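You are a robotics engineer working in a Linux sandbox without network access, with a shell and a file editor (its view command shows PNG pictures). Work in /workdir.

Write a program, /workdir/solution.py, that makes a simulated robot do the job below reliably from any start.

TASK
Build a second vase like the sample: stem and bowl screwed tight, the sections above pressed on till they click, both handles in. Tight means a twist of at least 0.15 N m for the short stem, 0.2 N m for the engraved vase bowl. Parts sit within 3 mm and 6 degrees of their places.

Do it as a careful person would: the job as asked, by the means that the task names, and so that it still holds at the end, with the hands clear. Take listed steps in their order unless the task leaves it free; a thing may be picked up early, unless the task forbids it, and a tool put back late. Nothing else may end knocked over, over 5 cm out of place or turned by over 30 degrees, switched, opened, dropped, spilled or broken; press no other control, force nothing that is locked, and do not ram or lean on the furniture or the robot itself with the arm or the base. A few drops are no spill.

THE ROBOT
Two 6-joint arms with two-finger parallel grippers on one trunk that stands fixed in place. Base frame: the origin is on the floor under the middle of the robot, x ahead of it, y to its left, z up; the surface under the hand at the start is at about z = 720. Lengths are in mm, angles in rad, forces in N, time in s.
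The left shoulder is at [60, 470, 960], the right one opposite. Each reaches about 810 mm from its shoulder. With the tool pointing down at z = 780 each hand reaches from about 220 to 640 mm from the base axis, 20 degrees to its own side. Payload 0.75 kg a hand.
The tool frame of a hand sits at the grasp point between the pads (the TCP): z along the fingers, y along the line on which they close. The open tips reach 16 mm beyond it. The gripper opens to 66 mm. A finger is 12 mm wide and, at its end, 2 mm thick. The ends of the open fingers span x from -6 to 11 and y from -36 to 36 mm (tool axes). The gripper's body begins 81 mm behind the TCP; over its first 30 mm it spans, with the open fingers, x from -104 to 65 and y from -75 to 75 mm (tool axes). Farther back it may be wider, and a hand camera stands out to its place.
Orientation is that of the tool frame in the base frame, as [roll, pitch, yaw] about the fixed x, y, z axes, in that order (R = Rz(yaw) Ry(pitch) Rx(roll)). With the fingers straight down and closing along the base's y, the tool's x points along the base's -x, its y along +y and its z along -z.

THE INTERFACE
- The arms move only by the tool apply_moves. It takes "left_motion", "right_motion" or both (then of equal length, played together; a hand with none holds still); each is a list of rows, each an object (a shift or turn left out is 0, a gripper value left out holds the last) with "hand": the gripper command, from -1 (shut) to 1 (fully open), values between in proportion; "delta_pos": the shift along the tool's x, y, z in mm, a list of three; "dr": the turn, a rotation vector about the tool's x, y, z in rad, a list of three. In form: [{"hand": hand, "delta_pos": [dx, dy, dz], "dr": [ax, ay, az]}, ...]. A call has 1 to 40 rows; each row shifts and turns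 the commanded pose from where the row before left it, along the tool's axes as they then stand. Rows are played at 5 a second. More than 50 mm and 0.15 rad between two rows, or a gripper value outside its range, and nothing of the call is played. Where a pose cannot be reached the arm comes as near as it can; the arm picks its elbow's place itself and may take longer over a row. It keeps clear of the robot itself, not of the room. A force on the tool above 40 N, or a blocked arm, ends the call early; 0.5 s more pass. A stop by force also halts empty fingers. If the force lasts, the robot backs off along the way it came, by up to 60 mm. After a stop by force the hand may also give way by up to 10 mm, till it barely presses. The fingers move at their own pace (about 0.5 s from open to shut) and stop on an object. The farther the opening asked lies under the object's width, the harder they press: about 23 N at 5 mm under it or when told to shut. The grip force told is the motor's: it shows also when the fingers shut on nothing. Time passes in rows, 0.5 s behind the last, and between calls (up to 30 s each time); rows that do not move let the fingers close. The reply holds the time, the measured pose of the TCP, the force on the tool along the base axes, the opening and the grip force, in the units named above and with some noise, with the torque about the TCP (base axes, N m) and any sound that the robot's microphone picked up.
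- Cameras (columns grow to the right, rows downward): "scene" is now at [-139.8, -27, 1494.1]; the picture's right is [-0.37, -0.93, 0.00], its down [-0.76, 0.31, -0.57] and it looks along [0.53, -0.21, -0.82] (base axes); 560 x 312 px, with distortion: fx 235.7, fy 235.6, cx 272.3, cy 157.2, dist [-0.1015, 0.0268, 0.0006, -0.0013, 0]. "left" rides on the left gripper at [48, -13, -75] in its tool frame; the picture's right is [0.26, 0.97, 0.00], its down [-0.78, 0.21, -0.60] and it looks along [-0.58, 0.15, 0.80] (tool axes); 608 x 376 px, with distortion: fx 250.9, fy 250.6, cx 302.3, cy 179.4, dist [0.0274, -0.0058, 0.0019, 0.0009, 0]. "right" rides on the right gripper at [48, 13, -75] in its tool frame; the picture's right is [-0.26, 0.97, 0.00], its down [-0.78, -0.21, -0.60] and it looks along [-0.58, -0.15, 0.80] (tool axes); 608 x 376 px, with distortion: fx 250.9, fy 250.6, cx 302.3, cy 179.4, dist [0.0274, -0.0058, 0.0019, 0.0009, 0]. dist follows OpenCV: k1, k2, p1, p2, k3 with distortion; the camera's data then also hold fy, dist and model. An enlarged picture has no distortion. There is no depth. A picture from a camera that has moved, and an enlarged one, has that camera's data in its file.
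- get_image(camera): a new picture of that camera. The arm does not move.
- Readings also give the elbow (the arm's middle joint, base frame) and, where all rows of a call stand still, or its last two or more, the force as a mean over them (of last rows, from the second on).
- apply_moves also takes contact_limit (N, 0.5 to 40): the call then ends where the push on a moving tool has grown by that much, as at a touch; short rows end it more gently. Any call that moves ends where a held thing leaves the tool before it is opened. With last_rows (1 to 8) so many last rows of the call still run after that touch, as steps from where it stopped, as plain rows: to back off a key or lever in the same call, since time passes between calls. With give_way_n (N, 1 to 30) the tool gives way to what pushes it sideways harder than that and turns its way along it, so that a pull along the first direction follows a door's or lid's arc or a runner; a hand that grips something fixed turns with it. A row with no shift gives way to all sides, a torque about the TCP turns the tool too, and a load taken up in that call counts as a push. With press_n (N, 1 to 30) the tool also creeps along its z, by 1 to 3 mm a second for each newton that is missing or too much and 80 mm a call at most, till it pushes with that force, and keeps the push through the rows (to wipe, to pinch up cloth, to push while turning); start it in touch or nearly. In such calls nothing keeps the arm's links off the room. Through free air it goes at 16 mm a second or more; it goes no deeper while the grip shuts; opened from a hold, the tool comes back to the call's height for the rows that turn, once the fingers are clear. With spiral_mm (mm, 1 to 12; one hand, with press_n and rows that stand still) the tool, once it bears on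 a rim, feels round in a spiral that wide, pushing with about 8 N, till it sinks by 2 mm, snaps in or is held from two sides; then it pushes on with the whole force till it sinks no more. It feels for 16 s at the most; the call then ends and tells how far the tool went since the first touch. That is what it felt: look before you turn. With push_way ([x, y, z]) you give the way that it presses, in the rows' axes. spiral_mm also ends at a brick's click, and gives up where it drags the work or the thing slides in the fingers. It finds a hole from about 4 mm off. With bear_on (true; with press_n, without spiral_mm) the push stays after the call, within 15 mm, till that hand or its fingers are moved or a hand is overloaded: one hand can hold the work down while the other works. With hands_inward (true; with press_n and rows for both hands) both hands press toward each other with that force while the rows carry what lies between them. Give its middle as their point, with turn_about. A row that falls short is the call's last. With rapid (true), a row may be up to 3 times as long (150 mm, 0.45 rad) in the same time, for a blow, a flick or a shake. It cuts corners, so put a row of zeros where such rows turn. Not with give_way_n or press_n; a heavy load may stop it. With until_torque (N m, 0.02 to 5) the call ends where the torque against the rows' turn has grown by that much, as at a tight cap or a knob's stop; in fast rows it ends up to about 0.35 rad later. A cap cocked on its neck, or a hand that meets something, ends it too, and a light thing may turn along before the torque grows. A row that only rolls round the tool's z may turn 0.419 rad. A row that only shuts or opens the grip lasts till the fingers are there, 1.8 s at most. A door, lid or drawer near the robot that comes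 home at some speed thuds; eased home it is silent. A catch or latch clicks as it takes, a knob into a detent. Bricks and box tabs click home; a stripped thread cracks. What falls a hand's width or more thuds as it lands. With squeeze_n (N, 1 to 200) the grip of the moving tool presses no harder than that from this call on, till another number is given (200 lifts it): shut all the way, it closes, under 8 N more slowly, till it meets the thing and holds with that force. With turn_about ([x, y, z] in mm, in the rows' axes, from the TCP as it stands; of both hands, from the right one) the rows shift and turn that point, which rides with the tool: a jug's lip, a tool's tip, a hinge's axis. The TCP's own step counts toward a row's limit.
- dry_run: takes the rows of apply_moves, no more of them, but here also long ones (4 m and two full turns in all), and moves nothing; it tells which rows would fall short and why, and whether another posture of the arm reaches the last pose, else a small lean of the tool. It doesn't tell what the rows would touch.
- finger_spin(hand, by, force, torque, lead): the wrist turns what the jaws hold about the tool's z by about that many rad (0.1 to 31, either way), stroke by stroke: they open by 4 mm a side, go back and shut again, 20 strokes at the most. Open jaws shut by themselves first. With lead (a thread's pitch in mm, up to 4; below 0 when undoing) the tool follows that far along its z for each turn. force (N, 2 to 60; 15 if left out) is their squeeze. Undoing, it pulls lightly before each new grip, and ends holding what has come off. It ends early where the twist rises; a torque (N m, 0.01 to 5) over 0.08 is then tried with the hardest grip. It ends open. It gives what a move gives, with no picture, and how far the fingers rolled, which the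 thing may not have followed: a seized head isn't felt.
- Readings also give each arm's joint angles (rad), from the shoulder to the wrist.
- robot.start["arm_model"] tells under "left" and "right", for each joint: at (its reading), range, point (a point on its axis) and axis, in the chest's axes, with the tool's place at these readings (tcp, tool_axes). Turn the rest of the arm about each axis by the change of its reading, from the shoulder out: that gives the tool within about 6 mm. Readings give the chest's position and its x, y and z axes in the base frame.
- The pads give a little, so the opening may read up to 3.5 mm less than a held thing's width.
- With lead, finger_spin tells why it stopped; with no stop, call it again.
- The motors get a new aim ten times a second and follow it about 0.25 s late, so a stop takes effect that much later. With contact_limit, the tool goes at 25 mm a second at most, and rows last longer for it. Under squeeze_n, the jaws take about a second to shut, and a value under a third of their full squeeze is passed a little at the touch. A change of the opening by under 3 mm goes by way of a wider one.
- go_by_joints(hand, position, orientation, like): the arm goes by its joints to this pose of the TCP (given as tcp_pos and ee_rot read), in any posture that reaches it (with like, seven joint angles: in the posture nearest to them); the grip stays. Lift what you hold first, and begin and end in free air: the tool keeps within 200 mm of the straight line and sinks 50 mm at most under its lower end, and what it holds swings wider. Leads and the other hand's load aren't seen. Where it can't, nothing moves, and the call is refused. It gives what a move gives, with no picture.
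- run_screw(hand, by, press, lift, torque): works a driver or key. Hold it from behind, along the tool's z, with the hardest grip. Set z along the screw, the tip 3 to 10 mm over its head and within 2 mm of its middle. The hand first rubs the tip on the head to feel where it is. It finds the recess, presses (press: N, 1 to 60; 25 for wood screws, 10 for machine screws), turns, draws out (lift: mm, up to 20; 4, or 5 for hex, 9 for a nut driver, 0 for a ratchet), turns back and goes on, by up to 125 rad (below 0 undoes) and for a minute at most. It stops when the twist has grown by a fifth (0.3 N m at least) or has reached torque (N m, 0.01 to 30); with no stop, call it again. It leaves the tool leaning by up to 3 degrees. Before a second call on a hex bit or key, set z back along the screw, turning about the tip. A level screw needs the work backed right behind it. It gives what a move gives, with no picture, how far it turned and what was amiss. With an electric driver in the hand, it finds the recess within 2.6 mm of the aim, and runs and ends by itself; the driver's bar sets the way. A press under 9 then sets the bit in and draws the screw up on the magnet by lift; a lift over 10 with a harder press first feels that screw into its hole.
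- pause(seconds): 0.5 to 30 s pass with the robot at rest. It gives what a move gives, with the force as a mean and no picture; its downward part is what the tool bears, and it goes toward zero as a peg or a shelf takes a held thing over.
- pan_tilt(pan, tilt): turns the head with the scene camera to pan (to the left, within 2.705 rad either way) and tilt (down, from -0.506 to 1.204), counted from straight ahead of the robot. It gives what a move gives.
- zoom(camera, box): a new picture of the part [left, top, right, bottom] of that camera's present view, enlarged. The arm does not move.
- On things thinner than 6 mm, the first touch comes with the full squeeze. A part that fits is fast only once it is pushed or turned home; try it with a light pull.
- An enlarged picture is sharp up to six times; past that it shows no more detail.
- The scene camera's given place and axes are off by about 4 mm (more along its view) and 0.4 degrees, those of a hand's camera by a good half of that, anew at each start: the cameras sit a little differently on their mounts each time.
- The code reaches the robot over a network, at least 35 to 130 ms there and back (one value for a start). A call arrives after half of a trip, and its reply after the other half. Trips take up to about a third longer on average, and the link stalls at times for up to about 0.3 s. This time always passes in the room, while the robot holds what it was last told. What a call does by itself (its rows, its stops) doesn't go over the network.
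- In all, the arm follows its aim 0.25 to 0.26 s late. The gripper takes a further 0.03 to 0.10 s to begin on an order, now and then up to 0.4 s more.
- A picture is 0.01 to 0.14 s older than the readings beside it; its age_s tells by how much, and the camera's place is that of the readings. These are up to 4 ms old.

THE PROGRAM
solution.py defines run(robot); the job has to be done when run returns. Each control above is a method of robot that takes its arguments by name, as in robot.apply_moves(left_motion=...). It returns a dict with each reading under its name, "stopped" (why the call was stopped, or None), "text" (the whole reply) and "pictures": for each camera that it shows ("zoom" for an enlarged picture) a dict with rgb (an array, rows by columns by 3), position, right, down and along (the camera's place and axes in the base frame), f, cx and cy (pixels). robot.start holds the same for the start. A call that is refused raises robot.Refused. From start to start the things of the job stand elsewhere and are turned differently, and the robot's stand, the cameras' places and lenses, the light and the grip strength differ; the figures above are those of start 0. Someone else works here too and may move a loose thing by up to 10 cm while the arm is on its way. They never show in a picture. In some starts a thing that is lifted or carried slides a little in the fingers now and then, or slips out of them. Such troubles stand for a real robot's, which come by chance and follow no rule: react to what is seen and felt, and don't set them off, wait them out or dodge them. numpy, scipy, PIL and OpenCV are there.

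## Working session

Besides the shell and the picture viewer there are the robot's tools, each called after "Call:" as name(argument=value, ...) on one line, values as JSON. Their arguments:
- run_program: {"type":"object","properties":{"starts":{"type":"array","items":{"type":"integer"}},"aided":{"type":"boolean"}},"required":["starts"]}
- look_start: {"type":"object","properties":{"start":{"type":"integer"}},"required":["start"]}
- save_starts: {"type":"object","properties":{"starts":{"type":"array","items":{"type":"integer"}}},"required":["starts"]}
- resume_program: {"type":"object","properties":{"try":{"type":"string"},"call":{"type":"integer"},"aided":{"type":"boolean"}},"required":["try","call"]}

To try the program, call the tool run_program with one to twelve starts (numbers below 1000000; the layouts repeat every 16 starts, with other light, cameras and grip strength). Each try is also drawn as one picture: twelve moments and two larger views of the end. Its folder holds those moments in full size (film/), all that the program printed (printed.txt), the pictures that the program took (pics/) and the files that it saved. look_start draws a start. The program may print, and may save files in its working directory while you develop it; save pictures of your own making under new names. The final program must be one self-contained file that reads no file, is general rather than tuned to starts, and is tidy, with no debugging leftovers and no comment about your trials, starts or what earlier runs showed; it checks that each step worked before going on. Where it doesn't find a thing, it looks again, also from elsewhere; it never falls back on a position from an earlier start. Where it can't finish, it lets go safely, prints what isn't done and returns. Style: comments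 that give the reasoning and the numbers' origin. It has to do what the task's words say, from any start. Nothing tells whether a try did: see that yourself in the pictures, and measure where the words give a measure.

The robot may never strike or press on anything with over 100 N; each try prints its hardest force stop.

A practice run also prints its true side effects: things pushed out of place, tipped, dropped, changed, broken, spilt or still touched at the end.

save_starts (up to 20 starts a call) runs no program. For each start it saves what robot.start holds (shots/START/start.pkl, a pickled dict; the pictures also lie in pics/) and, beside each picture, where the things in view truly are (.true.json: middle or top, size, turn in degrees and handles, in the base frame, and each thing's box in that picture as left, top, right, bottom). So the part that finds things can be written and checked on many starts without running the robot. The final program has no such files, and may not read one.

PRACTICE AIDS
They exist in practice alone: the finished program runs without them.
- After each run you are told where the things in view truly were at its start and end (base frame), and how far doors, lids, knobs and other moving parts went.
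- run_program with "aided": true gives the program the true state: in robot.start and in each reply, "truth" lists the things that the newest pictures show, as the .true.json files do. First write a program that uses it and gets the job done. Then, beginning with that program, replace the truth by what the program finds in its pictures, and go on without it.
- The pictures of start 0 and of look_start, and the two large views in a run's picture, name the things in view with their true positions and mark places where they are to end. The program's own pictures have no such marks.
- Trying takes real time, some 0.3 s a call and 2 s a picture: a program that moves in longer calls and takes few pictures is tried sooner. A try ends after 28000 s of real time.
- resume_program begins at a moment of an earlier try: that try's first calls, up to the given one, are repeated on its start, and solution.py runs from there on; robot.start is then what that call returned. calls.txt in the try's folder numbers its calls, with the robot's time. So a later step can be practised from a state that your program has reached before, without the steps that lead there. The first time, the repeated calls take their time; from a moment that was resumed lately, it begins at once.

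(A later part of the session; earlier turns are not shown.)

```bash
cd /workdir && cat src/g_plan.py
```

```text
# ---------------------------------------------------------------- choosing grasps and places

# Where the pads meet each part: height on the part, distance behind the fingertips, the gap they then
# read and the opening to come with. They hold the widest ring, the foot by its stud, a handle by its top.
Grip = collections.namedtuple('Grip', 'height depth gap opening')
GRIPS = {'foot': Grip(32, 6, 7.0, 36), 'bead': Grip(5.5, 2, 35.3, 56), 'stem': Grip(15, 4.5, 26.7, 50),
         'bowl': Grip(45, 5, 56.6, OPEN), 'band': Grip(8, 4, 58.0, OPEN), 'shoulder': Grip(7, 3.5, 57.4, OPEN),
         'collar': Grip(7.5, 3.5, 30.7, 52), 'neck': Grip(14, 4, 22.9, 46), 'knop': Grip(12, 5, 28.8, 52),
         'mouth': Grip(44, 7, 52.1, OPEN), 'handle': Grip(77.5, 6.5, 7.3, 32), 'block': Grip(16, 6, 49.0, OPEN)}
# A fallen part is held at the same ring, except these: below the lugs, by the tube, by the bow.
FALLEN_GRIPS = {**GRIPS, 'shoulder': Grip(3, 3.5, 57.4, OPEN), 'mouth': Grip(8, 4, 19.5, 42), 'handle': Grip(50, 4.5, 7.3, 22)}
Grasp = collections.namedtuple('Grasp', 'cost arm grip tool balls')     # tool: its pose in the part's frame
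NO_GRASP = Grasp(math.inf, None, None, None, None)
AWKWARD = 2.5       # the cost from which another way is looked for


def pinch(name, towards, lean):
    """The tool's pose in a part's frame when the middles of the pads meet it. The fingers close level."""
    grip = GRIPS[name]
    return facing([6 if name == 'handle' else 0, 0, grip.height], towards, lean) @ frame([-PAD, 0, grip.depth - TIP])


def holds(name):
    """The costs and the poses of all ways to hold a part from its top."""
    if name == 'handle':    # leaning so that the hand will clear the vase's mouth
        ways = [(3 * abs(lean - 0.52), math.pi, lean) for lean in (0.42, 0.52, 0.65, 0.8)]
    else:
        free = {'shoulder': 0.55, 'block': 0.1}.get(name, math.pi)      # off the lugs; flat on the block's sides
        ways = [(2 * abs(lean) + 0.3 * (lean < 0), towards, lean) for towards in np.arange(36) * math.pi / 18
                if abs(wrap(towards, math.pi)) < free for lean in (0, 0.15, 0.3, 0.45, 0.6, 0.72, -0.2, -0.4, -0.6)]
    return np.array([way[0] for way in ways]), np.array([pinch(name, *way[1:]) for way in ways])


def fallen_holds(name, pose):
    """The same for a part that has fallen over: from above, with the fingers closing across its axis."""
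    grip = FALLEN_GRIPS[name]
    P = apply(pose, [18.4 if name == 'handle' else 0, 0, grip.height])
    headings = heading(pose[:3, 2]) + np.arange(0, 6, math.pi / 6 if pose[2, 2] < -0.95 else math.pi)
    ways = [(towards, lean) for towards in headings for lean in (0, 0.2, -0.2, 0.4, -0.4, 0.6, -0.6)]
    return (np.array([2 * abs(lean) for _, lean in ways]),
            np.array([inverse(pose) @ facing(P, *way) @ frame([-PAD, 0, grip.depth - TIP]) for way in ways]))


def approach(name, pose, tools):
    """The tool's poses, on a new axis before the last two: at its grips on a part, over the part, and back for a look."""
    height = PARTS[name].height - GRIPS[name].height + GRIPS[name].depth + 5
    over = shifted(pose @ tools, UP * (height if (pose[..., 2, 2] > 0.9).all() else 40))
    return np.stack([pose @ tools, over, over @ frame([0, 0, -78 if name == 'block' else -32])], -3)


def all_round(T, count=24, cost=0.0):
    return [(cost, T @ frame(R=rot(UP * 2 * math.pi * k / count))) for k in range(count)]


def crowding(room):
    """The cost of coming close to something. The balls are 3 to 8 mm bigger than the hand."""
    return np.where(room > 1, np.maximum(14 - room, 0) / 5, math.inf)


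def strain(arm, gap, poses, posts):
    """The costs of series of tool poses (close to things, nearly stretched, wrist turned far), and their postures."""
    q = arm.postures(poses)
    able = np.isfinite(q).all((1, 2))
    costs = np.full(len(q), math.inf)
    if able.any():
        costs[able] = crowding(arm.room(q[able], posts, gap, low=True).min(1)) \
            + 3 * np.maximum(0.8 - q[able, :, 2].min(1), 0) + np.abs(q[able, 0]) @ vec(0, 0, 0, 0.5, 0, 0.15)
    return costs, q


class Planner(Cell):
    """Chooses the arm, the grasp and the place for each move."""

    @property
    def vase(self):
        return self.things['foot']

    def piece(self, name):
        """A section's pose in the vase's frame; None if it isn't on yet."""
        return next((place for shape, place in self.vase.pieces if shape is SHAPES[name]), None)

    def grasps(self, name, pose, posts):
        """The ways in which either arm can take a part at a pose, the easiest first. Only the right one draws handles."""
        fallen = pose[2, 2] < 0.9
        grip, (prices, tools) = (FALLEN_GRIPS[name], fallen_holds(name, pose)) if fallen else (GRIPS[name], holds(name))
        found = []
        for arm in [self.right] if name == 'handle' and not fallen else self.arms.values():
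            costs, q = strain(arm, grip.opening, approach(name, pose, tools), posts)
            costs += prices + self.whim * self.random.random(len(costs))
            able = costs < math.inf
            if able.any():
                found += [Grasp(cost, arm, grip, tool, balls)
                          for cost, tool, balls in zip(costs[able], tools[able], arm.balls(q[able], grip.opening))]
        return sorted(found, key=lambda grasp: grasp.cost)

    def best_goal(self, name, arm, tool, goals):
        """Of the goals (cost, pose of the part), the easiest one to reach with a grasp: its cost and pose."""
        tools = np.array([goal for _, goal in goals]) @ tool
        posts = self.posts(name, 'foot') if goals[0][1][2, 3] > TABLE + 10 else self.posts(name)
        costs, _ = strain(arm, GRIPS[name].opening, np.stack([tools, shifted(tools, UP * 45)], 1), posts)
        costs += [cost for cost, _ in goals] + self.whim * self.random.random(len(costs))
        return costs.min(), goals[costs.argmin()][1]

    def easiest(self, name, posts):
        """The cost of the easiest grasp on a part, as it stands among some posts."""
        return min((grasp.cost for grasp in self.grasps(name, self.things[name].pose, posts)), default=math.inf)

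    def plan(self, name, grasps, goals):
        """The easiest of the grasps that also reaches one of the goals, with the cost of both."""
        best, tried = NO_GRASP, collections.Counter()
        for grasp in grasps if goals else []:
            kind = grasp.arm, round(grasp.tool[2, 0], 2)        # grasps of the same lean reach much the same goals
            tried[kind] += 1
            if grasp.cost < best.cost and tried[kind] <= 2:
                cost = grasp.cost + self.best_goal(name, grasp.arm, grasp.tool, goals)[0]
                best = grasp._replace(cost=cost) if cost < best.cost else best
        return best

    def meeting(self, name, giver, hold, gap):
        """The easiest way to pass a part in the air from a hand, which has it at the pose `hold`, to the other one.

        Returns the cost, the giver's pose, and the taker's in the part's frame.
        """
        taker, opening, posts, count = giver.other, GRIPS[name].opening, self.posts(name), 5000
        prices, tools = holds(name)
        # The fingers pass between each other, where their balls are 5 mm too big each.
        prices = prices / 2 + crowding(between_balls(placed(hand_balls(opening), tools), placed(hand_balls(gap), inverse(hold))) + 10)
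        k = self.random.choice(np.argsort(prices)[:12], count)
        part = np.tile(np.eye(4), (count, 1, 1))
        part[:, :3, :3] = Rotation.from_quat(self.random.normal(size=(count, 4))).as_matrix()
        part[:, :3, 3] = self.random.uniform([300, -170, TABLE + 90], [560, 170, TABLE + 340], (count, 3))
        costs, postures = prices[k] + (part[:, 2, 3] - TABLE) / 200, []
        for arm, T, width in ((giver, part @ inverse(hold), gap), (taker, part @ tools[k], opening)):
            q = arm.postures(np.stack([T, T @ frame([0, 0, -75])], 1), loosely=True)
            costs[np.isnan(q).any((1, 2))] = math.inf
            able = costs < math.inf
            if not able.any():
                return math.inf, None, None
            strained = np.maximum(np.c_[0.9 - q[able, :, 2], 0.8 - q[able, :, 4], np.abs(q[able, 0, 3:]) - [1.5, 1.8, 2.5]], 0)
            costs[able] += 3 * strained.sum(1) + crowding(arm.room(q[able], posts, width).min(1) - 25)
            postures.append(q[:, 0])
        first, second = (arm.balls(q[able]) for arm, q in zip((giver, taker), postures))
        forearms = np.minimum(between_balls(first[:, -5:], second), between_balls(first, second[:, -5:]))
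        costs[able] += crowding(forearms - 25)
        best = costs.argmin()
        return costs[best], part[best] @ inverse(hold), tools[k[best]]

    def pickup(self, name):
        """The easiest grasp on a fallen part from which the other hand can take it over; a handle had best end in the right one."""
        best = NO_GRASP
        for grasp in self.grasps(name, self.things[name].pose, self.posts(name))[:14]:
            cost = grasp.cost + 2 * (name == 'handle' and grasp.arm is self.right)
            if cost + 1 < best.cost:
                cost += self.meeting(name, grasp.arm, inverse(grasp.tool), grasp.grip.gap)[0]
                best = grasp._replace(cost=cost) if cost < best.cost else best
        if best.arm is None:
            raise Trouble(f'no hand can pick up the fallen {name}')
        return best

    def seats(self, name):
        """The poses in which a section may sit on the vase, each with a cost."""
        seat = self.vase.pose @ frame(UP * SEATS[name])
        if name == 'shoulder':      # best with a lug toward the arm that brings the handles
            seat = seat @ frame(R=rot(UP * (heading(self.right.chain.shoulder - self.vase.place) - heading(seat[:3, 0]))))
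            return [(2 * abs(wrap(k * math.pi / 12, math.pi)), T) for k, (_, T) in enumerate(all_round(seat))]
        if name == 'mouth':         # on the sample a petal points along the lugs
            return all_round(seat @ frame(R=self.piece('shoulder')[:3, :3]), 8)
        return all_round(seat)

    @staticmethod
    def tower(site, name):
        """The posts of the vase when a section's turn comes. It wanders by a centimetre while it is screwed."""
        count = ORDER.index(name)
        posts = Thing(KIT['sample'][:count], frame(site)).posts()
        return [(x, y, radius + 10, top) for x, y, radius, top in posts]

    def free_places(self, name, room, posts):
        """Places for a thing with some mm of room to the posts; among the kit, where the table is known to be."""
        known = np.array([post for thing in self.things.values() for post in thing.posts()] + self.vacated)
        radius = PARTS[name].radius
        front, back = max((known[:, 0] - known[:, 2]).min() + radius + 15, PLATE_EDGE + 95), known[:, 0].max()
        right, left = known[:, 1].min() + radius, known[:, 1].max() + 60
        places = np.array([(x, y, TABLE) for x in np.arange(front, max(back, front + 1), 12) for y in np.arange(right, left, 12)])
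        return places[distance(np.c_[places, np.full(len(places), radius)], posts) > room]

    def resting_places(self, name, reserved=()):
        """Poses on the table, with costs, from which a thing is easily taken: parts by the left hand, handles by the right.

        reserved: posts that will be there later.
        """
        thing, posts = self.things[name], self.posts(name) + list(reserved)
        places = self.free_places(name, 22, posts)
        costs = np.linalg.norm(places - thing.place, axis=1) / 500
        if len(places) == 0:
            return []
        if name == 'block':
            poses = np.array([frame(P, thing.pose[:3, :3]) for P in places])
            for _, place in thing.pieces[1:]:
                tools = approach('handle', poses @ place, pinch('handle', math.pi, 0.52))
                costs += strain(self.right, GRIPS['handle'].opening, tools, posts)[0]
            return [(costs[k], poses[k]) for k in np.argsort(costs)[:60] if costs[k] < math.inf]
        poses = np.array([frame(P, rot(UP * heading(P - self.left.chain.shoulder))) for P in places])
        costs += np.min([2 * lean + strain(self.left, GRIPS[name].opening, approach(name, poses, pinch(name, 0, lean)), posts)[0]
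                         for lean in (0, 0.3)], axis=0)
        # Both the easiest places and the easy ones nearest to the right arm, which may have to bring it.
        nearest = costs + np.linalg.norm(places - self.right.chain.shoulder, axis=1) / 40
        chosen = set(np.argsort(costs)[:6]) | set(np.argsort(nearest)[:30:3])
        return [goal for k in chosen if costs[k] < math.inf for goal in all_round(poses[k], 12, costs[k])]

    def on_site(self, name, places):
        """Whether a loose part would have to make way for the foot at each of the places."""
        return np.linalg.norm((places - self.things[name].place)[..., :2], axis=-1) < SHAPES['foot'].radius + SHAPES[name].radius + 16

    def choose_site(self):
        """Where to build: in easy reach of both arms, and so that the growing vase stands in the way of few parts."""
        foot, places = self.vase, self.free_places('foot', 16, self.posts(*ORDER))
        places = np.vstack([foot.place, places])
        to_left, to_right = (np.linalg.norm((places - arm.chain.shoulder)[:, :2], axis=1) for arm in self.arms.values())
        # Beyond 490 mm the left hand can't stand upright over the mouth, beyond 675 the right can't bring a handle.
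        costs = (np.maximum(to_left - 450, 0) + np.maximum(to_right - 630, 0) + 20 * np.maximum(to_left - 485, 0)
                 + 20 * np.maximum(to_right - 670, 0)) / 40 + self.whim * self.random.random(len(places))
        costs += np.maximum(PLATE_EDGE + 115 - places[:, 0], 0) / 25      # the vase wanders, and the table ends near the plate
        costs[0] -= 1.0
        # The left hand has to swing all round while it screws.
        costs += crowding(distance(np.c_[places + UP * 165, 90 + 0 * costs], self.posts(*ORDER)) + 14) * 3
        order = np.argsort(costs)[:120]
        for count, name in enumerate(ORDER[1:], 1):
            grasps = self.grasps(name, self.things[name].pose, self.posts(*ORDER[:count + 1]))[:200:2]
            prices, balls = np.array([grasp.cost for grasp in grasps]), np.array([grasp.balls for grasp in grasps])
            for k in order:
                if self.on_site(name, places[k]):
                    costs[k] += 1.5 * AWKWARD
                elif grasps:
                    extra = np.min(prices + crowding(distance(balls, self.tower(places[k], name)).min((1, 2)))) - prices[0]
                    costs[k] += min(extra, AWKWARD)     # at worst the part is set aside first
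        return places[order[np.argmin(costs[order])]]
```

```bash
cd /workdir && sed -n 1,260p src/h_job.py
```

```text
# ---------------------------------------------------------------- the job

# A thread: its pitch, how far above the seat it catches, the fingertips' height on the part (just over a ledge that
# takes the push) and their gap there, the twist asked, and the push for the last stroke. Only the foot's friction on
# the table holds against the twist, with about 0.016 N m for each newton of push.
Thread = collections.namedtuple('Thread', 'pitch catch tips gap twist push')
THREADS = {'stem': Thread(1.25, 3.9, 23.0, 23.0, 0.15, 19), 'bowl': Thread(1.5, 4.6, 51.2, 52.0, 0.2, 26)}
STROKE = 5.4        # rad; the wrist rolls 3.05 either way


class Job(Planner):
    """The steps of the job. Each can be begun again after a trouble."""

    def __init__(self, robot):
        super().__init__(robot)
        self.site = None            # where the vase is to be built
        self.block_home = None      # where the handles' block stood, if it had to be moved

    # -- taking things and standing them down

    def holder(self, name):
        return next((arm for arm in self.arms.values() if name in self.things and arm.held is self.things[name]), None)

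    def seize(self, name, grasp, source, place=np.eye(4)):
        """Looks at a thing from just above, and brings the open fingers down round it, or round its piece at a place."""
        arm, thing = grasp.arm, self.things[source]
        poses = approach(name, thing.pose @ place, grasp.tool)
        self.go(arm, poses[2], poses[:2], opening=grasp.grip.opening)
        middle = apply(thing.pose @ place, UP * PARTS[name].height / 2)
        if not self.confirm(source, [self.look(arm.hand, middle, PARTS[name].bound + 14)]):
            raise Trouble(f'the {source} is not where it was')
        grip, over, _ = approach(name, thing.pose @ place, grasp.tool)
        if arm.settle(over, (PAD, 0, TIP), 1.0) > 2.5:
            raise Trouble(f'the hand does not come to rest over the {name}')
        arm.lower(arm.tool[2, 3] - grip[2, 3], 10, steer=0.2)

    def take(self, name, grasp):
        self.seize(name, grasp, name)
        self.vacated += self.things[name].posts()
        grasp.arm.close_on(self.things[name], grasp.grip.gap)
        grasp.arm.rise(18)

    def regard(self, arm):
        """Finds anew how the load sits in the fingers: it may have slid, or swung about the line between the pads."""
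        thing, fits = arm.held, [(0.45, arm.held.pose)]     # right fits match by over 0.65, wrong ones by about 0.4
        view = self.look(arm.hand, thing.middle, thing.shape.bound + 14)
        for angle in (0, 0.2, -0.2, 0.4, -0.4, 0.65, -0.65, 0.9, -0.9):
            guess = Thing(thing.pieces, twist(np.r_[0, 0, 0, arm.tool[:3, 1] * angle], apply(arm.tool, [PAD, 0, 10])) @ thing.pose)
            match, motion = track(view, guess.bodies(), guess.middle, 6)
            fits.append((match - 0.05 * abs(angle), motion @ guess.pose))
            if match > 0.65:
                break
        arm.carry(max(fits, key=lambda pair: pair[0])[1])

    def release(self, arm):
        """Takes the load off the joints, opens the fingers and draws them back."""
        arm.press(0)
        arm.let_go(arm.gap + 20)
        arm.back_off()

    def put(self, name, goals):
        """Stands what a hand holds on the table, at the easiest of the goals."""
        arm, thing = self.holder(name), self.things[name]
        cost, goal = self.best_goal(name, arm, inverse(arm.hold), goals) if goals else (math.inf, None)
        if cost == math.inf:
            raise Trouble(f'there is no place for the {name}')
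        T = goal @ inverse(arm.hold)
        self.go(arm, shifted(T, UP * 45), [T])
        self.regard(arm)
        arm.glide(shifted(goal @ inverse(arm.hold), UP * 3), 6)
        arm.touch_down()
        self.release(arm)
        thing.stand(TABLE)

    def move(self, name, goals):
        """Moves a thing to one of the goals. False if neither arm can."""
        self.retrieve(name)
        if self.holder(name) is None:
            grasp = self.plan(name, self.grasps(name, self.things[name].pose, self.posts(name)), goals)
            if grasp.arm is None:
                return False
            self.take(name, grasp)
        self.put(name, goals)
        return True

    def set_aside(self, name, reserved=()):
        return self.move(name, self.resting_places(name, reserved))

    def make_room(self, name):
        """If no hand gets at a part, sets aside the neighbour that is in the way."""
        if self.holder(name) is not None or self.easiest(name, self.posts(name)) < math.inf:
            return
        place = self.things[name].place
        loose = [other for other in ORDER[1:] if other in self.things and other != name and not self.things[other].fallen]
        for other in sorted(loose, key=lambda other: norm(self.things[other].place - place))[:3]:
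            if self.easiest(name, self.posts(name, other)) < math.inf and self.set_aside(other, [(*place[:2], 75, TABLE + 50)]):
                return
        raise Trouble(f'no hand gets at the {name}')

    def hand_over(self, name):
        """Passes a part that one hand holds from the side or the bottom to the other hand, which takes it from its top."""
        giver, grip = self.holder(name), GRIPS[name]
        taker, thing = giver.other, giver.held
        self.regard(giver)
        cost, T, tool = self.meeting(name, giver, giver.hold, giver.gap)
        if cost == math.inf:
            raise Trouble(f'the hands cannot meet at the {name}')
        self.park(taker)
        self.go(giver, T)
        self.regard(giver)
        if not taker.travel(taker.reach(thing.pose @ tool @ frame([0, 0, -75])), self.posts(), opening=grip.opening):
            raise Trouble(f'the {taker.hand} arm finds no way')
        error = np.eye(4)       # takes the giver's idea of a pose to the taker's
        for reach, back in ((20, 30), (5, 0)):
            seen = Thing(thing.pieces + [(fingers(giver.gap), inverse(giver.hold))], error @ thing.pose)
            match, motion = track(self.look(taker.hand, seen.middle, thing.shape.bound + 14 + reach), seen.bodies(), seen.middle, reach)
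            if match < 0.45:
                raise Trouble(f'the {taker.hand} camera does not show the {name} in the other hand')
            error = motion @ error
            for _ in range(3):      # friction leaves the hand a millimetre or two off each time
                if norm((error @ thing.pose @ tool @ frame([0, 0, -back]) - taker.tool)[:3, 3]) > 1.5:
                    taker.glide(error @ thing.pose @ tool @ frame([0, 0, -back]), 4)
        thing.pose = error @ thing.pose
        taker.close_on(Thing(thing.pieces, thing.pose), grip.gap)
        self.things[name] = taker.held
        giver.let_go(giver.gap + 20)
        giver.back_off(70)
        self.park(giver)
        self.regard(taker)

    def retrieve(self, name):
        """If a part has fallen over, gets it into a hand in such a way that it can be stood up."""
        if self.holder(name) is None and self.things[name].fallen:
            self.make_room(name)
            self.take(name, self.pickup(name))
        if self.holder(name) is not None and self.holder(name).askew:
            self.hand_over(name)

    def prepare(self):
        """Brings the foot to the building site, and sets aside what the growing vase would hide from the hands."""
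        if self.site is None or self.whim and self.holder('foot') is None:
            self.site = self.choose_site()
        for name in ORDER[1:]:
            if self.on_site(name, self.site) and self.holder('foot') is None:
                self.make_room(name)
                self.set_aside(name, self.tower(self.site, 'mouth'))
        if self.holder('foot') is not None or norm(self.site - self.vase.place) > 10:
            self.make_room('foot')
            if not self.move('foot', all_round(frame(self.site))):
                raise Trouble('the foot cannot be brought to its place')
        for count, name in enumerate(ORDER[2:], 2):
            posts, tower = self.posts(*ORDER[:count + 1]), self.tower(self.vase.place, name)
            if self.easiest(name, posts + tower) > self.easiest(name, posts) + 1.5:
                self.set_aside(name, tower)

    def fetch(self, name):
        """Takes a section so that it can be put on the vase; by way of a resting place if it would be awkward."""
        self.retrieve(name)
        arm = self.holder(name)
        if arm is not None:
            if self.best_goal(name, arm, inverse(arm.hold), self.seats(name))[0] < AWKWARD:
                return
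            self.set_aside(name)
        for relay in (True, False):
            self.make_room(name)
            grasp = self.plan(name, self.grasps(name, self.things[name].pose, self.posts(name)), self.seats(name))
            if grasp.cost < AWKWARD or not (relay and self.set_aside(name)):
                break
        if grasp.arm is None:
            raise Trouble(f'no hand can bring the {name}')
        self.take(name, grasp)

    # -- putting parts on the vase

    def observe(self, arm, joint, first=False):
        """Fits the vase and the part at a joint to pictures from the working hand and, from the side, the other one.

        The part is the hand's load, or else the top section. Both come out as the working hand sees them, so the
        error of its readings drops out. `joint` is a point on the vase. Returns the part's pose.
        """
        vase, P = self.vase, apply(self.vase.pose, joint)
        own, side = self.look(arm.hand, P + 12 * UP, 46), self.look(arm.other.hand, P + 15 * UP, 55)
        axis = apply(vase.pose, UP * joint[2])
        vase.pose = upright(vase.pose, axis)
        load = [] if arm.held is None else arm.held.bodies()
        hand, others = [Body(fingers(arm.gap), arm.tool)] + load, self.scenery('foot')
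        side.pose = shifted(side.pose, -drift(side, hand if first else hand + vase.bodies(), hand + vase.bodies() + others, P, 14))
        for view, reach in ((side, 10), (own, 7), (side, 4)) * first:
            vase.pose = shifted(vase.pose, drift(view, vase.bodies(), vase.bodies() + hand + others, P, reach))
        below = Mover(axis, 3 if first or not load else 0.7, (0.008, 0.008, 0.1 if first else 0.02))
        bodies = vase.bodies(below)
        part = load[0] if load else max(bodies, key=lambda body: body.pose[2, 3])
        part.mover = Mover(apply(arm.tool, [PAD, 0, 10]), 2, 0.04) if load else Mover(part.pose[:3, 3], 3, (0.01, 0.01, 0.1))
        scene = bodies + hand + others
        counts = fit([(own, None), (side, Mover(P, 3, 0.008))], scene, (3.5, 2.5, 1.5, 1, 0.7, 0.5))
        if min(share(counts[:len(bodies)]), share(counts[scene.index(part)])) < 0.5:
            raise Trouble('the pictures do not show the vase and its part where they should be')
        vase.pose = below.motion @ vase.pose
        if load:
            arm.carry(part.mover.motion @ part.pose)
        return part.mover.motion @ part.pose

    def come_over(self, arm, T, then, joint):
        """Takes the hand to the pose T near the vase, and the other one to where it sees a joint and is not in the way."""
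        self.go(arm, T, then)
        if not self.watch(arm.other, apply(self.vase.pose, joint) + 15 * UP, arm.reach([T, *then])):
            raise Trouble(f'the {arm.other.hand} camera gets no view of the vase')

    def insert(self, arm, goal, depth, rest, outward=0.0):
        """Lowers the hand's load to `rest` mm over its goal (a pose on the vase). It engages from `depth` mm up."""
        joint = goal[:3, 3] + UP * depth / 2

        def over(height, out=0.0):
            return self.vase.pose @ goal @ frame([out, 0, height]) @ inverse(arm.hold)

        def error():
            return apply(inverse(self.vase.pose @ goal), arm.held.place)

        self.come_over(arm, over(depth + 22, outward), [over(depth + 12), over(0)], joint)
        self.regard(arm)
        arm.glide(over(depth + 12), 6)
        self.observe(arm, joint, first=True)
        within = 0.45 if outward else 0.7       # a peg has 0.45 mm of play a side; chamfers lead a section in from 1.2 mm
        for _ in range(5):
            arm.settle(over(depth + 2.2), arm.hold[:3, 3], 0.8 * within)
            self.observe(arm, joint)
            if norm(error()[:2]) < within and error()[2] > depth + 0.3:
                self.heard = ''
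                return arm.lower(error()[2] - rest, 6)
        raise Trouble('the part does not come to rest over its place')

    def attach(self, arm, name, goal, highest):
        """Checks that the load has come down on its goal, and leaves it there as a piece of the vase."""
        try:
            self.observe(arm, goal[:3, 3])
        except Trouble:
            if 'snap' not in self.heard:
                raise
        found = inverse(self.vase.pose @ goal) @ arm.held.pose
        if found[2, 3] > highest or norm(swing(found[:3, 2], UP)) > 0.1:
            raise Trouble(f'the {name} stands {found[2, 3]:.1f} mm over its seat')
        turn = heading(found[:3, 0]) * (name != 'handle')
        self.vase.pieces.append((self.things.pop(name).shape, goal @ frame(UP * found[2, 3] * (name in THREADS), rot(UP * turn))))
        self.release(arm)

    def click(self, arm):
        """Presses the load down harder and harder. Sections snap in at 9 to 12 N; one step more closes the joint."""
        for force in range(6, 24, 3):
            clicked = 'snap' in self.heard
            arm.press(force)
            if clicked:
                return

    def add(self, name):
        """Puts a section on the vase: the bead lies loose, threads are set on their first turn, the rest is clicked home."""
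        if self.piece(name) is not None:
            return
        if name == 'bead' and self.holder(name) is None and norm(self.site - self.vase.place) > 25:
```

```bash
cd /workdir && sed -n 261,500p src/h_job.py
```

```text
            self.prepare()      # someone has moved the foot
        self.fetch(name)
        arm = self.holder(name)
        goal = inverse(self.vase.pose) @ self.best_goal(name, arm, inverse(arm.hold), self.seats(name))[1]
        depth = max(place[2, 3] + shape.height for shape, place in self.vase.pieces) - SEATS[name]
        if name == 'bead' or name in THREADS:
            rest = THREADS[name].catch if name in THREADS else 0.0
            self.insert(arm, goal, depth, rest - 0.5)
            return self.attach(arm, name, goal, rest + 1.5)
        self.insert(arm, goal, depth, 1.5)
        self.click(arm)
        self.attach(arm, name, goal, 2.0 if 'snap' in self.heard else 0.4)

    def grip_top(self, name, tips, gap, roll, squeeze=FULL):
        """Grips the top section from above with the left hand, the wrist rolled to an angle. Returns its height over its seat."""
        arm, joint, pose = self.left, UP * SEATS[name], self.vase.pose @ self.piece(name)

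        def over(height, turn=roll):
            P = apply(pose, UP * (tips + height))
            return facing(P, heading(P - arm.chain.shoulder), 0, turn) @ frame([-PAD, 0, -TIP])

        first = norm(arm.tool[:3, 3] - over(10)[:3, 3]) > 15
        if first:
            arm.let_go(gap + 20)
            self.come_over(arm, over(30), [over(0, roll * part) for part in (1, 0.5, 0, -0.5, -1)], joint)
            arm.glide(over(16))
        else:
            arm.roll(roll - rotvec(over(0, 0)[:3, :3].T @ arm.tool[:3, :3])[2])
        pose = self.observe(arm, joint, first)
        arm.settle(over(7), (PAD, 0, TIP), 0.8)
        arm.lower(arm.tool[2, 3] - over(0)[2, 3], 8)
        height = apply(inverse(self.vase.pose), pose[:3, 3])[2] - SEATS[name]
        self.vase.pose = shifted(self.vase.pose, pose[:3, 3] - apply(self.vase.pose, joint + UP * height))
        arm.close_on(self.vase, gap, squeeze)
        return height

    def leave_top(self, level):
        """Lets go of the vase, which stands on the table at a level, and lifts the fingers off the top section's grip."""
        self.left.press(0)
        self.left.let_go(self.left.gap + 20)
        self.vase.stand(level)
        self.left.rise(10)

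    def screw(self, name):
        """Screws a section down, stroke by stroke, till the wrist feels the twist that the task asks."""
        arm, thread, idle = self.left, THREADS[name], []
        for stroke in range(9):
            height = self.grip_top(name, thread.tips, thread.gap, -STROKE / 2)
            level, last, twists = self.vase.place[2], stroke >= 3, []        # both threads run for just over three turns
            # The wrist's own friction and the running thread show in the reading too.
            wanted = 1.15 * thread.twist + np.clip(np.median(idle or [0.1]), 0.06, 0.14)
            arm.press(thread.push + 3 * min(stroke - 3, 3) if last else 12, 4)
            count = 6 if last else 3
            while len(twists) < count and not (len(twists) > 1 and last and min(twists[-2:]) > wanted - 0.02
                                               and np.mean(twists[-2:]) > wanted):
                arm.orbit(STROKE / count, thread.pitch * STROKE / count / (2 * math.pi))
                twists.append(arm.torque[2])
            idle += twists * (not last)
            tight = last and np.mean(twists[-2:]) > wanted
            self.leave_top(level)
            height = np.clip(height, 0, thread.catch) - thread.pitch * STROKE / (2 * math.pi)
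            self.piece(name)[2, 3] = SEATS[name] + (0 if tight else max(height, 0))
            if tight and height < 1.0:
                return arm.rise(30)
        raise Trouble(f'the {name} does not get tight')

    def lug_error(self):
        """How far the vase is turned from where it is thought to be, by its lugs and handles as the right camera sees them."""
        vase, P = self.vase, apply(self.vase.pose, UP * (SEATS['shoulder'] + 35))
        view = self.look('right', P, 70)
        view.pose = shifted(view.pose, -drift(view, vase.bodies(), vase.bodies(), P, 12))
        fits = []
        for angle in np.arange(-15, 16) * 0.2:
            mover, bodies = Mover(P, 2, (0.01, 0.01, 0.1)), []
            for shape, place in vase.pieces:
                bodies.append(Body(shape, vase.pose @ frame(R=rot(UP * angle)) @ place, mover, shape.fold in (1, 2)))
            fits.append((share(fit([(view, None)], bodies, (3, 1.5, 1))) - 0.01 * abs(angle), angle + mover.x[5]))
        return max(fits)[1]

    def turn_vase(self, angle):
        """Turns the vase by its mouth; clockwise, so that the foot's friction tightens the threads.

        The grip is light, so that the mouth can tilt in it: a firm one may lever a click joint open.
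        """
        arm, grip = self.left, GRIPS['mouth']
        self.grip_top('mouth', grip.height - grip.depth, grip.gap, -angle / 2, squeeze=7)
        level, self.heard = self.vase.place[2], ''
        arm.orbit(angle)
        if 'pop' in self.heard:     # the top has turned alone: its petals are set right, and it is clicked home again
            arm.orbit(-wrap(self.lug_error(), math.pi / 4))
            arm.close_on(self.vase, grip.gap)
            self.click(arm)
        self.leave_top(level)
        arm.rise(20)
        self.vase.pose = self.vase.pose @ frame(R=rot(UP * self.lug_error()))

    def free_socket(self, arm):
        """The free socket that needs the least clockwise turn of the vase to face an arm, and that turn."""
        taken, choices = [place for shape, place in self.vase.pieces if shape is HANDLE], []
        for socket in (self.piece('shoulder') @ socket for socket in SOCKETS):
            if all(norm((socket - place)[:3, 3]) > 20 for place in taken):
                angle = heading((self.vase.pose @ socket)[:3, 0]) - heading(arm.chain.shoulder - self.vase.place)
                choices.append((socket, (angle + 0.4) % (2 * math.pi) - 0.4))
        return min(choices, key=lambda choice: choice[1])

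    def add_handle(self, count):
        """Stands a handle in a free socket, which is first turned toward the arm that will bring it."""
        if sum(shape is HANDLE for shape, _ in self.vase.pieces) == count:
            return
        if self.holder('handle') is None:
            if 'handle' in self.things:
                self.make_room('handle')
            grasp = self.pickup('handle') if 'handle' in self.things else None
            for _ in range(3):
                socket, angle = self.free_socket(self.right if grasp is None else grasp.arm.other)
                if angle > 0.3:
                    self.turn_vase(min(angle, STROKE))
            if grasp is None:
                self.fetch_handle([(0.0, self.vase.pose @ socket)])
            else:
                self.take('handle', grasp)
        self.retrieve('handle')
        arm = self.holder('handle')
        socket = self.free_socket(arm)[0]
        self.insert(arm, socket, PEG, 0.3, outward=45)
        self.attach(arm, 'handle', socket, 2.0)

    def fetch_handle(self, goals):
        """Takes the handle that is easiest to get at from the block, which is moved first if the hand has no room."""
        for may_move in (True, False):
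            block, choices = self.things['block'], []
            for piece in block.pieces[1:] if self.holder('block') is None else []:
                rest = Thing([other for other in block.pieces if other is not piece], block.pose)
                grasps = self.grasps('handle', block.pose @ piece[1], self.posts('block') + rest.posts())
                choices.append((self.plan('handle', grasps, goals), piece))
            grasp, piece = min(choices, key=lambda choice: choice[0].cost, default=(NO_GRASP, None))
            if grasp.arm is not None:
                return self.draw_handle(grasp, piece)
            self.block_home = block.pose if self.block_home is None else self.block_home
            if not (may_move and self.set_aside('block')):
                break
        raise Trouble('the hand gets at no handle')

    def draw_handle(self, grasp, piece):
        """Draws a handle out of the block, and checks that the light block does not hang on its peg."""
        arm, block, lift = grasp.arm, self.things['block'], PEG + 6
        self.seize('handle', grasp, 'block', piece[1])
        arm.close_on(Thing([(HANDLE, np.eye(4))], block.pose @ piece[1]), grasp.grip.gap)
        gripped, rest = arm.tool, [other for other in block.pieces if other is not piece]
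        arm.rise(lift, 3)
        view, others = self.look(arm.hand, block.middle, BLOCK.bound + 14), self.scenery('block') + arm.held.bodies(drawn=False)
        stays, hangs = (pin_down(view, Thing(rest, shifted(block.pose, UP * height)), others) for height in (0, lift))
        if stays < max(hangs, 0.15):
            arm.glide(gripped, 3)
            self.release(arm)
            raise Trouble('the block comes up with the handle')
        block.pieces, self.things['handle'] = rest, arm.held

    def return_block(self):
        home = self.block_home
        if home is not None:
            goals = [(math.hypot(x, y) / 5, shifted(home, [x, y, 0])) for x in range(-16, 17, 8) for y in range(-16, 17, 8)]
            if not self.move('block', goals):
                raise Trouble('the block cannot be put back')
            self.block_home = None

    def inspect(self):
        """With the hands clear, checks from the head that every piece of the vase shows in its place."""
        for arm in self.arms.values():
            self.park(arm)
        vase = self.vase
        view = self.look('scene', vase.place + UP * 145, 150)
        if not self.confirm('foot', [view]):
            raise Trouble('the vase is not where it was built')

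    # -- troubles

    def recover(self, thorough):
        """Frees the hands from what they were at, and looks at the whole table again.

        While a hand has a load the look is left out; to be thorough, the load is stood down for it.
        """
        for arm in sorted(self.arms.values(), key=lambda arm: arm.held is not None):
            thing = arm.held
            standing = thing is not None and not arm.askew and thing.place[2] < TABLE + 6
            if standing or thing is None and arm.shut:
                arm.let_go(arm.gap + 20)
            if standing:
                thing.stand(TABLE)
            with contextlib.suppress(Trouble):
                if arm.held is None and arm.clearance(arm.q, self.posts()) < 20:
                    arm.back_off()
                elif arm.held is not None and arm.room(arm.q, self.posts()) < 10:
                    arm.rise(22)
        load = next((name for name in self.things if self.holder(name) is not None), None)
        if load is None or thorough and load != 'handle' and self.set_aside(load):
            self.review()

    def persist(self, step, *arguments):
        """Does a step; after a trouble it looks again and tries anew, each time a little differently."""
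        for attempt in range(9):
            self.whim = 0.25 * max(attempt - 1, 0)
            try:
                if attempt:
                    self.recover(thorough=attempt % 3 == 0)
                return step(*arguments)
            except (Trouble, self.robot.Refused) as trouble:
                print(f'Trouble: {trouble}')
        raise Trouble('it fails again and again')

    def give_up(self):
        """Stands down what the hands still hold and takes them out of the way."""
        for name in list(self.things):
            with contextlib.suppress(Trouble, self.robot.Refused):
                if self.holder(name) is not None:
                    self.set_aside(name)
        for arm in self.arms.values():
            with contextlib.suppress(Trouble, self.robot.Refused):
                self.park(arm)

    def steps(self):
        steps = [('find the kit', self.survey), ('prepare the site', self.prepare)]
        for name in ORDER[1:]:
            steps += [(f'put on the {name}', self.add, name)] + [(f'screw the {name} tight', self.screw, name)] * (name in THREADS)
        return steps + [('put in the first handle', self.add_handle, 1), ('put in the second handle', self.add_handle, 2),
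                        ('put the block back', self.return_block), ('check the vase', self.inspect)]


def run(robot):
    job = Job(robot)
    steps = job.steps()
    for k, (_, *step) in enumerate(steps):
        try:
            job.persist(*step)
        except Trouble:
            job.give_up()
            print('Not done: ' + '; '.join(what for what, *_ in steps[k:]))
            return
    print('The vase is built.')
```

```bash
cd /workdir && cat dev/wrap.py dev/dry.py dev/build.sh dev/resume.sh dev/replay.py dev/truth.py dev/ed.py
```

```text
# ================================================================ development wrapper
import pickle, io, base64, zlib, sys, time, traceback
np.set_printoptions(precision=2, suppress=True, linewidth=200)
NAMES={'vase foot':'foot','black foot bead':'bead','short stem':'stem','engraved vase bowl':'bowl','copper band':'band','lugged shoulder':'shoulder','copper collar':'collar','black neck':'neck','round knop':'knop','fluted mouth':'mouth','handle block':'block','sample vase':'sample','sample sign':'sign'}
STD = ('time_s', 'left_', 'right_', 'chest', 'head pan')
LOG, STATE, OUT, CUR = [], None, '.', [None]
class REPLIES:
    def append(x):
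        if OUT == '.':
            with open('replay.stream', 'ab') as f: pickle.dump(x, f)
def log(*a):
    j = CUR[0]; LOG.append('%4d %4.0f ' % (j.ncalls, j.now) + ' '.join(str(x) for x in a))
def extra(r): return ' | '.join(l for l in r['text'].split('\n') if not l.startswith(STD) and 'joints allow' not in l)
def _registry(robot):
    reg = {'robot': robot}
    reg.update({'class ' + k: v for k, v in globals().items() if isinstance(v, type) and v.__module__ == Arm.__module__})
    reg.update({'shape ' + k: v for k, v in SHAPES.items()})
    reg.update({'const ' + k: v for k, v in globals().items() if isinstance(v, Shape)})
    return reg
def freeze(job):
    ids = {id(v): k for k, v in _registry(job.robot).items()}
    class P(pickle.Pickler):
        def persistent_id(s, o):
            if isinstance(o, np.ndarray) and o.size > 100000: return 'blank %s' % ' '.join(map(str, o.shape))
            return ids.get(id(o))
    f = io.BytesIO(); P(f).dump(job)
    return base64.b64encode(zlib.compress(f.getvalue())).decode()
def thaw(robot, state):
    reg = _registry(robot)
    class U(pickle.Unpickler):
        def persistent_load(s, k): return np.zeros([int(x) for x in k.split()[1:]], np.float32) if k.startswith('blank') else reg[k]
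    return U(io.BytesIO(zlib.decompress(base64.b64decode(state)))).load()
def overlay(view, bodies, text):
    im = np.ascontiguousarray(np.clip(view.rgb, 0, 255).astype(np.uint8)[:, :, ::-1])
    for b in bodies:
        if b.drawn:
            o = Outline(view, b, bodies, 7)
            for p, k in zip(o.uv, o.rim): cv2.circle(im, tuple(int(x) for x in p * 16), 14, (0, 255, 0) if k else (255, 0, 255), -1, cv2.LINE_AA, 4)
    if view.pose[2, 1] > 0: im = np.ascontiguousarray(im[::-1, ::-1])
    cv2.putText(im, text, (3, 14), 0, 0.5, (0, 255, 255), 1)
    return im
_fit = fit
def fit(views, bodies, reaches):
    counts = _fit(views, bodies, reaches); who = sys._getframe(1).f_code.co_name; j = CUR[0]
    if who == 'pin_down': who = sys._getframe(2).f_code.co_name
    if j is not None and who != 'candidates':
        j.counts = counts; j.fitted = (views, bodies)
        if OUT != '.':
            for view, _ in views[:2]:
                name = '%04d_%s' % (getattr(view, 'index', 0), who)
                cv2.imwrite('%s/%s.jpg' % (OUT, name), overlay(view, bodies, name + ' %.2f' % share(counts)))
    return counts
_pin_down = pin_down
def pin_down(view, thing, others):
    match = _pin_down(view, thing, others); CUR[0] and setattr(CUR[0], 'match', match)
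    return match
class DArm(Arm):
    def settle(s, T, point=(0, 0, 0), within=0.6):
        n = s.cell.ncalls; Arm.settle(s, T, point, within); e = apply(T, point) - apply(s.tool, point)
        log('      settle', s.cell.ncalls - n, 'calls', e, np.degrees(difference(T, s.tool)[3:]).round(1))
    def lower(s, by, stride, **k):
        T = s.tool
        try: Arm.lower(s, by, stride, **k)
        finally: log('      lower %.1f' % by, s.tool[:3, 3] - T[:3, 3] + UP * by, 'F', s.force)
    def close_on(s, thing, width):
        try: Arm.close_on(s, thing, width)
        finally: log('      close gap', s.gap, 'of', width, 'hold', s.hold[:3, 3] if s.held else None)
    def press(s, force, rows=2):
        z = s.tool[:3, 3]; Arm.press(s, force, rows)
        if force: log('      press', force, s.tool[:3, 3] - z, 'F', s.force)
    def orbit(s, angle, sink=0.):
        z = s.tool[:3, 3]; Arm.orbit(s, angle, sink); log('      orbit %.1f' % angle, s.tool[:3, 3] - z, 'F', s.force, 'tz', s.torque[2], 'gap', s.gap)
    def touch_down(s):
        z = s.tool[:3, 3]; Arm.touch_down(s); log('      touch', s.tool[:3, 3] - z, 'F', s.force)
    def learn(s):
        Arm.learn(s); res = [difference(seen, s.tool_at(q) @ s.mount) for q, seen, _ in s.sightings]
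        log('   learn', s.hand, len(res), 'offs', np.degrees(s.offsets).round(1), 'base', s.base.round(1), 'res', np.array([norm(r[:3]) for r in res]).round(1))
class DJob(Job):
    def __init__(s, robot):
        s.ncalls, s.now, s.true, s.step = 0, 0., {}, 0; CUR[0] = s; s.note(robot.start.get('truth'))
        Job.__init__(s, robot)
        for arm in s.arms.values(): arm.__class__ = DArm
    def __getstate__(s): return {k: v for k, v in s.__dict__.items() if k not in ('fitted',)}
    def note(s, truth):
        for t in truth or []: s.true[NAMES.get(t['name'], t['name'])] = t
    def call(s, name, **kw):
        s.ncalls += 1
        try: r = Job.call(s, name, **kw)
        except s.robot.Refused as e:
            REPLIES.append((s.ncalls, name, str(e))); log('#', name, 'REFUSED', e); raise
        s.note(r.get('truth')); s.now = r.get('time_s', s.now)
        if OUT == '.':
            REPLIES.append((s.ncalls, name, {**r, 'pictures': {k: {**p, 'rgb': cv2.imencode('.png', np.asarray(p['rgb']), [cv2.IMWRITE_PNG_COMPRESSION, 1])[1]} for k, p in r.get('pictures', {}).items() if name in ('zoom', 'get_image')}}))
        if 'left_tcp_pos' in r and extra(r): log('#', name, extra(r)[:300])
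        return r
    def look(s, camera, at=None, span=30.):
        v = Job.look(s, camera, at, span); v.index = s.ncalls
        return v
    def err(s, name):
        t = s.true.get(name)
        return (s.things[name].place[:2] - t['centre'][:2]).round(1) if t and name in s.things else ''
    def confirm(s, name, views):
        P = s.things[name].place; ok = Job.confirm(s, name, views)
        log('   confirm', name, ok, 'match %.2f' % s.match, 'moved', (s.things[name].place - P).round(1) if ok else '', 'err', s.err(name)); return ok
    def seek(s, views):
        before = set(s.missing); ok = Job.seek(s, views)
        if before: log('   seek found', [(n, s.things[n].place[:2].round().tolist()) for n in before - set(s.missing)], 'missing', list(s.missing))
        return ok
    def survey(s):
        Job.survey(s); log('   errors', ' '.join('%s %s' % (n, s.err(n)) for n in s.things), 'head', difference(s.head_error @ s.lenses['scene'].pose, s.lenses['scene'].pose)[:3])
    def choose_site(s):
        site = Job.choose_site(s); log('   site', site, 'from', s.vase.place); return site
    def take(s, name, grasp, piece=None):
        log('  take', name, grasp.arm.hand, 'lean %.2f cost %.1f' % (-math.asin(grasp.tool[2, 0]), grasp.cost)); Job.take(s, name, grasp, piece)
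    def put(s, name, goals):
        Job.put(s, name, goals); log('  put', name, s.things[name].place)
    def regard(s, arm):
        H = arm.hold; Job.regard(s, arm); d = difference(arm.hold, H); log('      regard %.2f' % share(s.counts), d[:3], np.degrees(d[3:]).round(1))
    def watch(s, arm, P, busy):
        q = arm.q; ok = Job.watch(s, arm, P, busy); eye = apply(arm.tool, arm.mount[:3, 3])
        log('   watch', arm.hand, ok, 'moved' if norm(q - arm.q) > 0.02 else 'stays', 'far %.0f slope %.2f' % (norm(eye - P), unit(eye - P)[2])); return ok
    def observe(s, arm, joint, first=False):
        V, H, n = s.vase.pose, arm.hold, len(s.vase.pieces); pose = None
        try: pose = Job.observe(s, arm, joint, first)
        finally:
            c = s.counts; side = s.fitted[0][-1][0]; d = (side.pose @ inverse(arm.other.tool @ arm.other.mount)); P = apply(V, joint)
            txt = 'vase %d:%.2f' % (c[:n, 0].sum(), share(c[:n])) + ' top %d:%.2f' % (c[n - 1, 0], share(c[n - 1])) + ' fing %.2f' % share(c[n])
            if arm.held is not None: txt += ' part %d:%.2f slid %s' % (c[n + 1, 0], share(c[n + 1]), (arm.hold - H)[:3, 3].round(1))
            txt += ' vase %s cam %s' % ((apply(s.vase.pose, joint) - P).round(1), (apply(d, P) - P).round(1))
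            if pose is not None:
                rel = inverse(s.vase.pose) @ pose; lat = s.vase.pose[:3, :3] @ ((rel[:3, 3] - joint) * [1, 1, 0])
                txt += ' rel %s z %.1f tilt %.1f' % (lat[:2], rel[2, 3], math.degrees(norm(swing(rel[:3, 2], UP))))
            log('    observe', 'first' * first, txt)
        return pose
    def recover(s):
        log(' RECOVER')
        try: Job.recover(s)
        finally:
            for n in s.missing: log('   truth of missing', n, {k: v for k, v in s.true.get(n, {}).items() if k != 'box'})
    def persist(s, step, *args):
        def logged(*a):
            try: return step(*a)
            except (Trouble, s.robot.Refused) as t:
                log(' TROUBLE', t, ' < '.join(f.name for f in traceback.extract_tb(t.__traceback__)[::-1][:6])); print(s.ncalls, step.__name__, args, end=' '); raise
        Job.persist(s, logged, *args)
def run(robot):
    t0 = time.time(); job = CUR[0] = DJob(robot) if STATE is None else thaw(robot, STATE); states = {}
    start = {k: v for k, v in robot.start.items()}
    try:
        steps = job.steps()
        for k in range(job.step, min(len(steps), LAST)):
            job.step = k; states[k] = (job.ncalls, freeze(job)); log('STEP', k, steps[k][0], 'real %.0f' % (time.time() - t0))
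            try: job.persist(*steps[k][1:])
            except Trouble:
                job.give_up(); print('Not done: ' + '; '.join(what for what, *_ in steps[k:])); return
        job.step = k + 1; states[k + 1] = (job.ncalls, freeze(job))
        print('The vase is built.' if LAST >= len(steps) else 'stopped')
    except Exception:
        print(traceback.format_exc()[-900:])
    finally:
        log('END real %.0f cpu %.0f' % (time.time() - t0, time.process_time())); print(LOG[-1])
        open(OUT + '/log.txt', 'w').write('\n'.join(LOG) + '\n')
        if OUT == '.': pickle.dump(dict(start=start, states=states), open('replay.pkl', 'wb'))
LAST = 99
# dry.py K...: runs the whole job on a layout with an ideal robot and ideal eyes
import os
os.environ['OMP_NUM_THREADS']=os.environ['OPENBLAS_NUM_THREADS']='1'
from off import *
import traceback
class IArm(Arm):
    def play(s,poses,opening=None,**o):
        c=s.cell; c.rows+=len(poses); c.calls+=1
        for T in poses:
            s.command=T; q=s.chain.solve(T[None],[s.aim])[0]
            if np.isnan(q).any() or (q<s.chain.range[:,0]).any() or (q>s.chain.range[:,1]).any(): raise Trouble('short')
            s.aim=q
        s.q=s.aim.copy()
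        if opening is not None: s.gap=opening
        if s.held is not None: s.held.pose=s.tool@s.hold
    def note_friction(s,*a): pass
    def close_on(s,thing,width): s.gap=s.width=width; s.held=thing; s.carry(thing.pose)
    def press(s,force,rows=2): s.cell.heard='snap'; s.torque=vec(0,0,0.08+0.3*(force>15))
    def touch_down(s): s.shift(-UP*3)
class IJob(Job):
    def survey(s):
        s.rows=s.calls=0; s.line=[]
        for a in s.arms.values(): a.__class__=IArm; a.friction=np.zeros((6,2)); a.aim=a.q.copy(); a.command=a.chain.pose(a.q)
    def look(s,*a): return None
    def confirm(s,*a): return True
    def regard(s,arm): pass
    def review(s):
        for a in s.arms.values(): s.park(a)
    def inspect(s): s.review()
    def observe(s,arm,joint,first=False):
        return arm.held.pose if arm.held is not None else max(s.vase.bodies(),key=lambda b:b.pose[2,3]).pose
    def take(s,name,g,piece=None):
        s.line.append('%s:%s%.2f/%.1f'%(name,g.arm.hand[0],lean(g.tool),g.cost) if g.cost>0.9 or g.arm is s.right or name=='foot' else name[:3]); Job.take(s,name,g,piece)
    def put(s,name,goals): Job.put(s,name,goals); s.line.append('>%s'%s.things[name].place[:2].round().astype(int))
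    def watch(s,arm,P,busy):
        q=arm.q; ok=Job.watch(s,arm,P,busy); eye=apply(arm.tool,arm.mount[:3,3])
        if norm(q-arm.q)>0.02 and (norm(eye-P)>310 or unit(eye-P)[2]>0.35): s.line.append('(w%.0f,%.2f)'%(norm(eye-P),unit(eye-P)[2]))
        return ok
    def turn_vase(s,a): s.line.append('turn%.1f'%a); Job.turn_vase(s,a)
def dry(k,jitter=None):
    c=offline(k,IJob); t=time.time()
    if jitter: jitter(c)
    for what,step,*args in c.steps():
        def logged(*a):
            try: return step(*a)
            except Trouble as e: c.line.append('!![%s: %s %s]'%(what,e,'<'.join(f.name for f in traceback.extract_tb(e.__traceback__)[::-1][:3]))); raise
        try:
            with contextlib.redirect_stdout(None): c.persist(logged,*args)
        except Trouble: c.line.append('FAILED'); break
    print(k,' '.join(c.line),'| %.0fs cpu, %d calls %d rows'%(time.time()-t,c.calls,c.rows),flush=True); return c
if __name__=='__main__':
    for k in map(int,sys.argv[1:]): dry(k)
#!/bin/bash
# build.sh [extra files]: concatenates the sources and the given files into solution.py
cd /workdir; cat src/[a-z]_*.py "$@" > solution.py; python3 -m py_compile solution.py && wc -l solution.py
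#!/bin/bash
# resume.sh RUN STEP [LAST]: builds solution.py to go on from that step of that run, and tells the call
cd /workdir; python3 - "$@" <<'P'
import pickle,sys,glob
run=glob.glob('runs/%s*'%sys.argv[1])[0]; n,state=pickle.load(open(run+'/replay.pkl','rb'))['states'][int(sys.argv[2])]
open('dev/_state.py','w').write('STATE = %r\nLAST = %s\n'%(state,sys.argv[3] if len(sys.argv)>3 else 99)); print(run,'call',n)
P
dev/build.sh dev/wrap.py dev/_state.py
# replay.py RUN FIRST [LAST] [own]: replays steps offline against the recorded replies; overlays go to /tmp/ov
import sys,glob,pickle,os,shutil
os.environ['OMP_NUM_THREADS']=os.environ['OPENBLAS_NUM_THREADS']='1'
folder=glob.glob('/workdir/runs/%s'%(sys.argv[1].rstrip('/') if 'start' in sys.argv[1] else sys.argv[1]+'*'))[0]
src=open(folder+'/solution.py').read() if 'own' in sys.argv else ''.join(open(f).read() for f in sorted(glob.glob('/workdir/src/[a-z]_*.py'))+['/workdir/dev/wrap.py'])
open('/tmp/_replay%s.py' % os.environ.get('OV','')[-1:] + '','w').write(src); exec(compile(src,'/tmp/_replay%s.py' % os.environ.get('OV','')[-1:] + '','exec'))
D=pickle.load(open(folder+'/replay.pkl','rb'))
if 'replies' not in D:
    D['replies']=[]
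    with open(folder+'/replay.stream','rb') as f:
        while f.peek(1): D['replies'].append(pickle.load(f))
class Diverged(BaseException): pass
class Fake:
    class Refused(Exception): pass
    def __init__(s,n): s.start=D['start']; s.queue=[r for r in D['replies'] if r[0]>n]
    def __getattr__(s,name):
        def f(**kw):
            if not s.queue or s.queue[0][1]!=name: raise Diverged(name,s.queue[0][:2] if s.queue else None)
            _,_,r=s.queue.pop(0)
            if isinstance(r,str): raise s.Refused(r)
            return {**r,'pictures':{k:{**p,'rgb':cv2.imdecode(p['rgb'],1)} for k,p in r['pictures'].items()}}
        return f
def go():
    global STATE,LAST,OUT
    first=int(sys.argv[2]); n,STATE=D['states'][first]; LAST=int(sys.argv[3]) if len(sys.argv)>3 and sys.argv[3].isdigit() else first+1
    OUT=os.environ.get('OV','/tmp/ov'); shutil.rmtree(OUT,ignore_errors=True); os.makedirs(OUT)
    try: run(Fake(n))
    except Diverged as e: print('diverged',e)
if __name__=='__main__': go()
# truth.py RUN FROM TO [words]: the true states in the replies
import pickle,sys,glob
f=glob.glob('/workdir/runs/%s/replay.stream'%sys.argv[1])[0]; words=sys.argv[4:]
with open(f,'rb') as g:
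    while g.peek(1):
        n,name,r=pickle.load(g)
        if isinstance(r,str) or not int(sys.argv[2])<=n<=int(sys.argv[3]): continue
        T=[t for t in r.get('truth') or [] if not words or any(w in t['name'] for w in words)]
        if T: print(n,name,' '.join('%s %s y%.0f t%s;'%(t['name'].split()[-1],[int(x) for x in t['centre']],t['yaw'],t['tilt']) for t in T))
def sub(f,a,b,n=1):
    f='/workdir/'+f; s=open(f).read(); assert s.count(a)>=1,(f,a); assert n!=1 or s.count(a)==1,(f,a,s.count(a)); open(f,'w').write(s.replace(a,b))
def between(f,a,b,new):
    "replaces from the start of a up to (not including) b"
    f='/workdir/'+f; s=open(f).read(); assert s.count(a)==1,(f,a,s.count(a)); i=s.index(a); j=len(s) if b is None else s.index(b,i+1); open(f,'w').write(s[:i]+new+s[j:])
```

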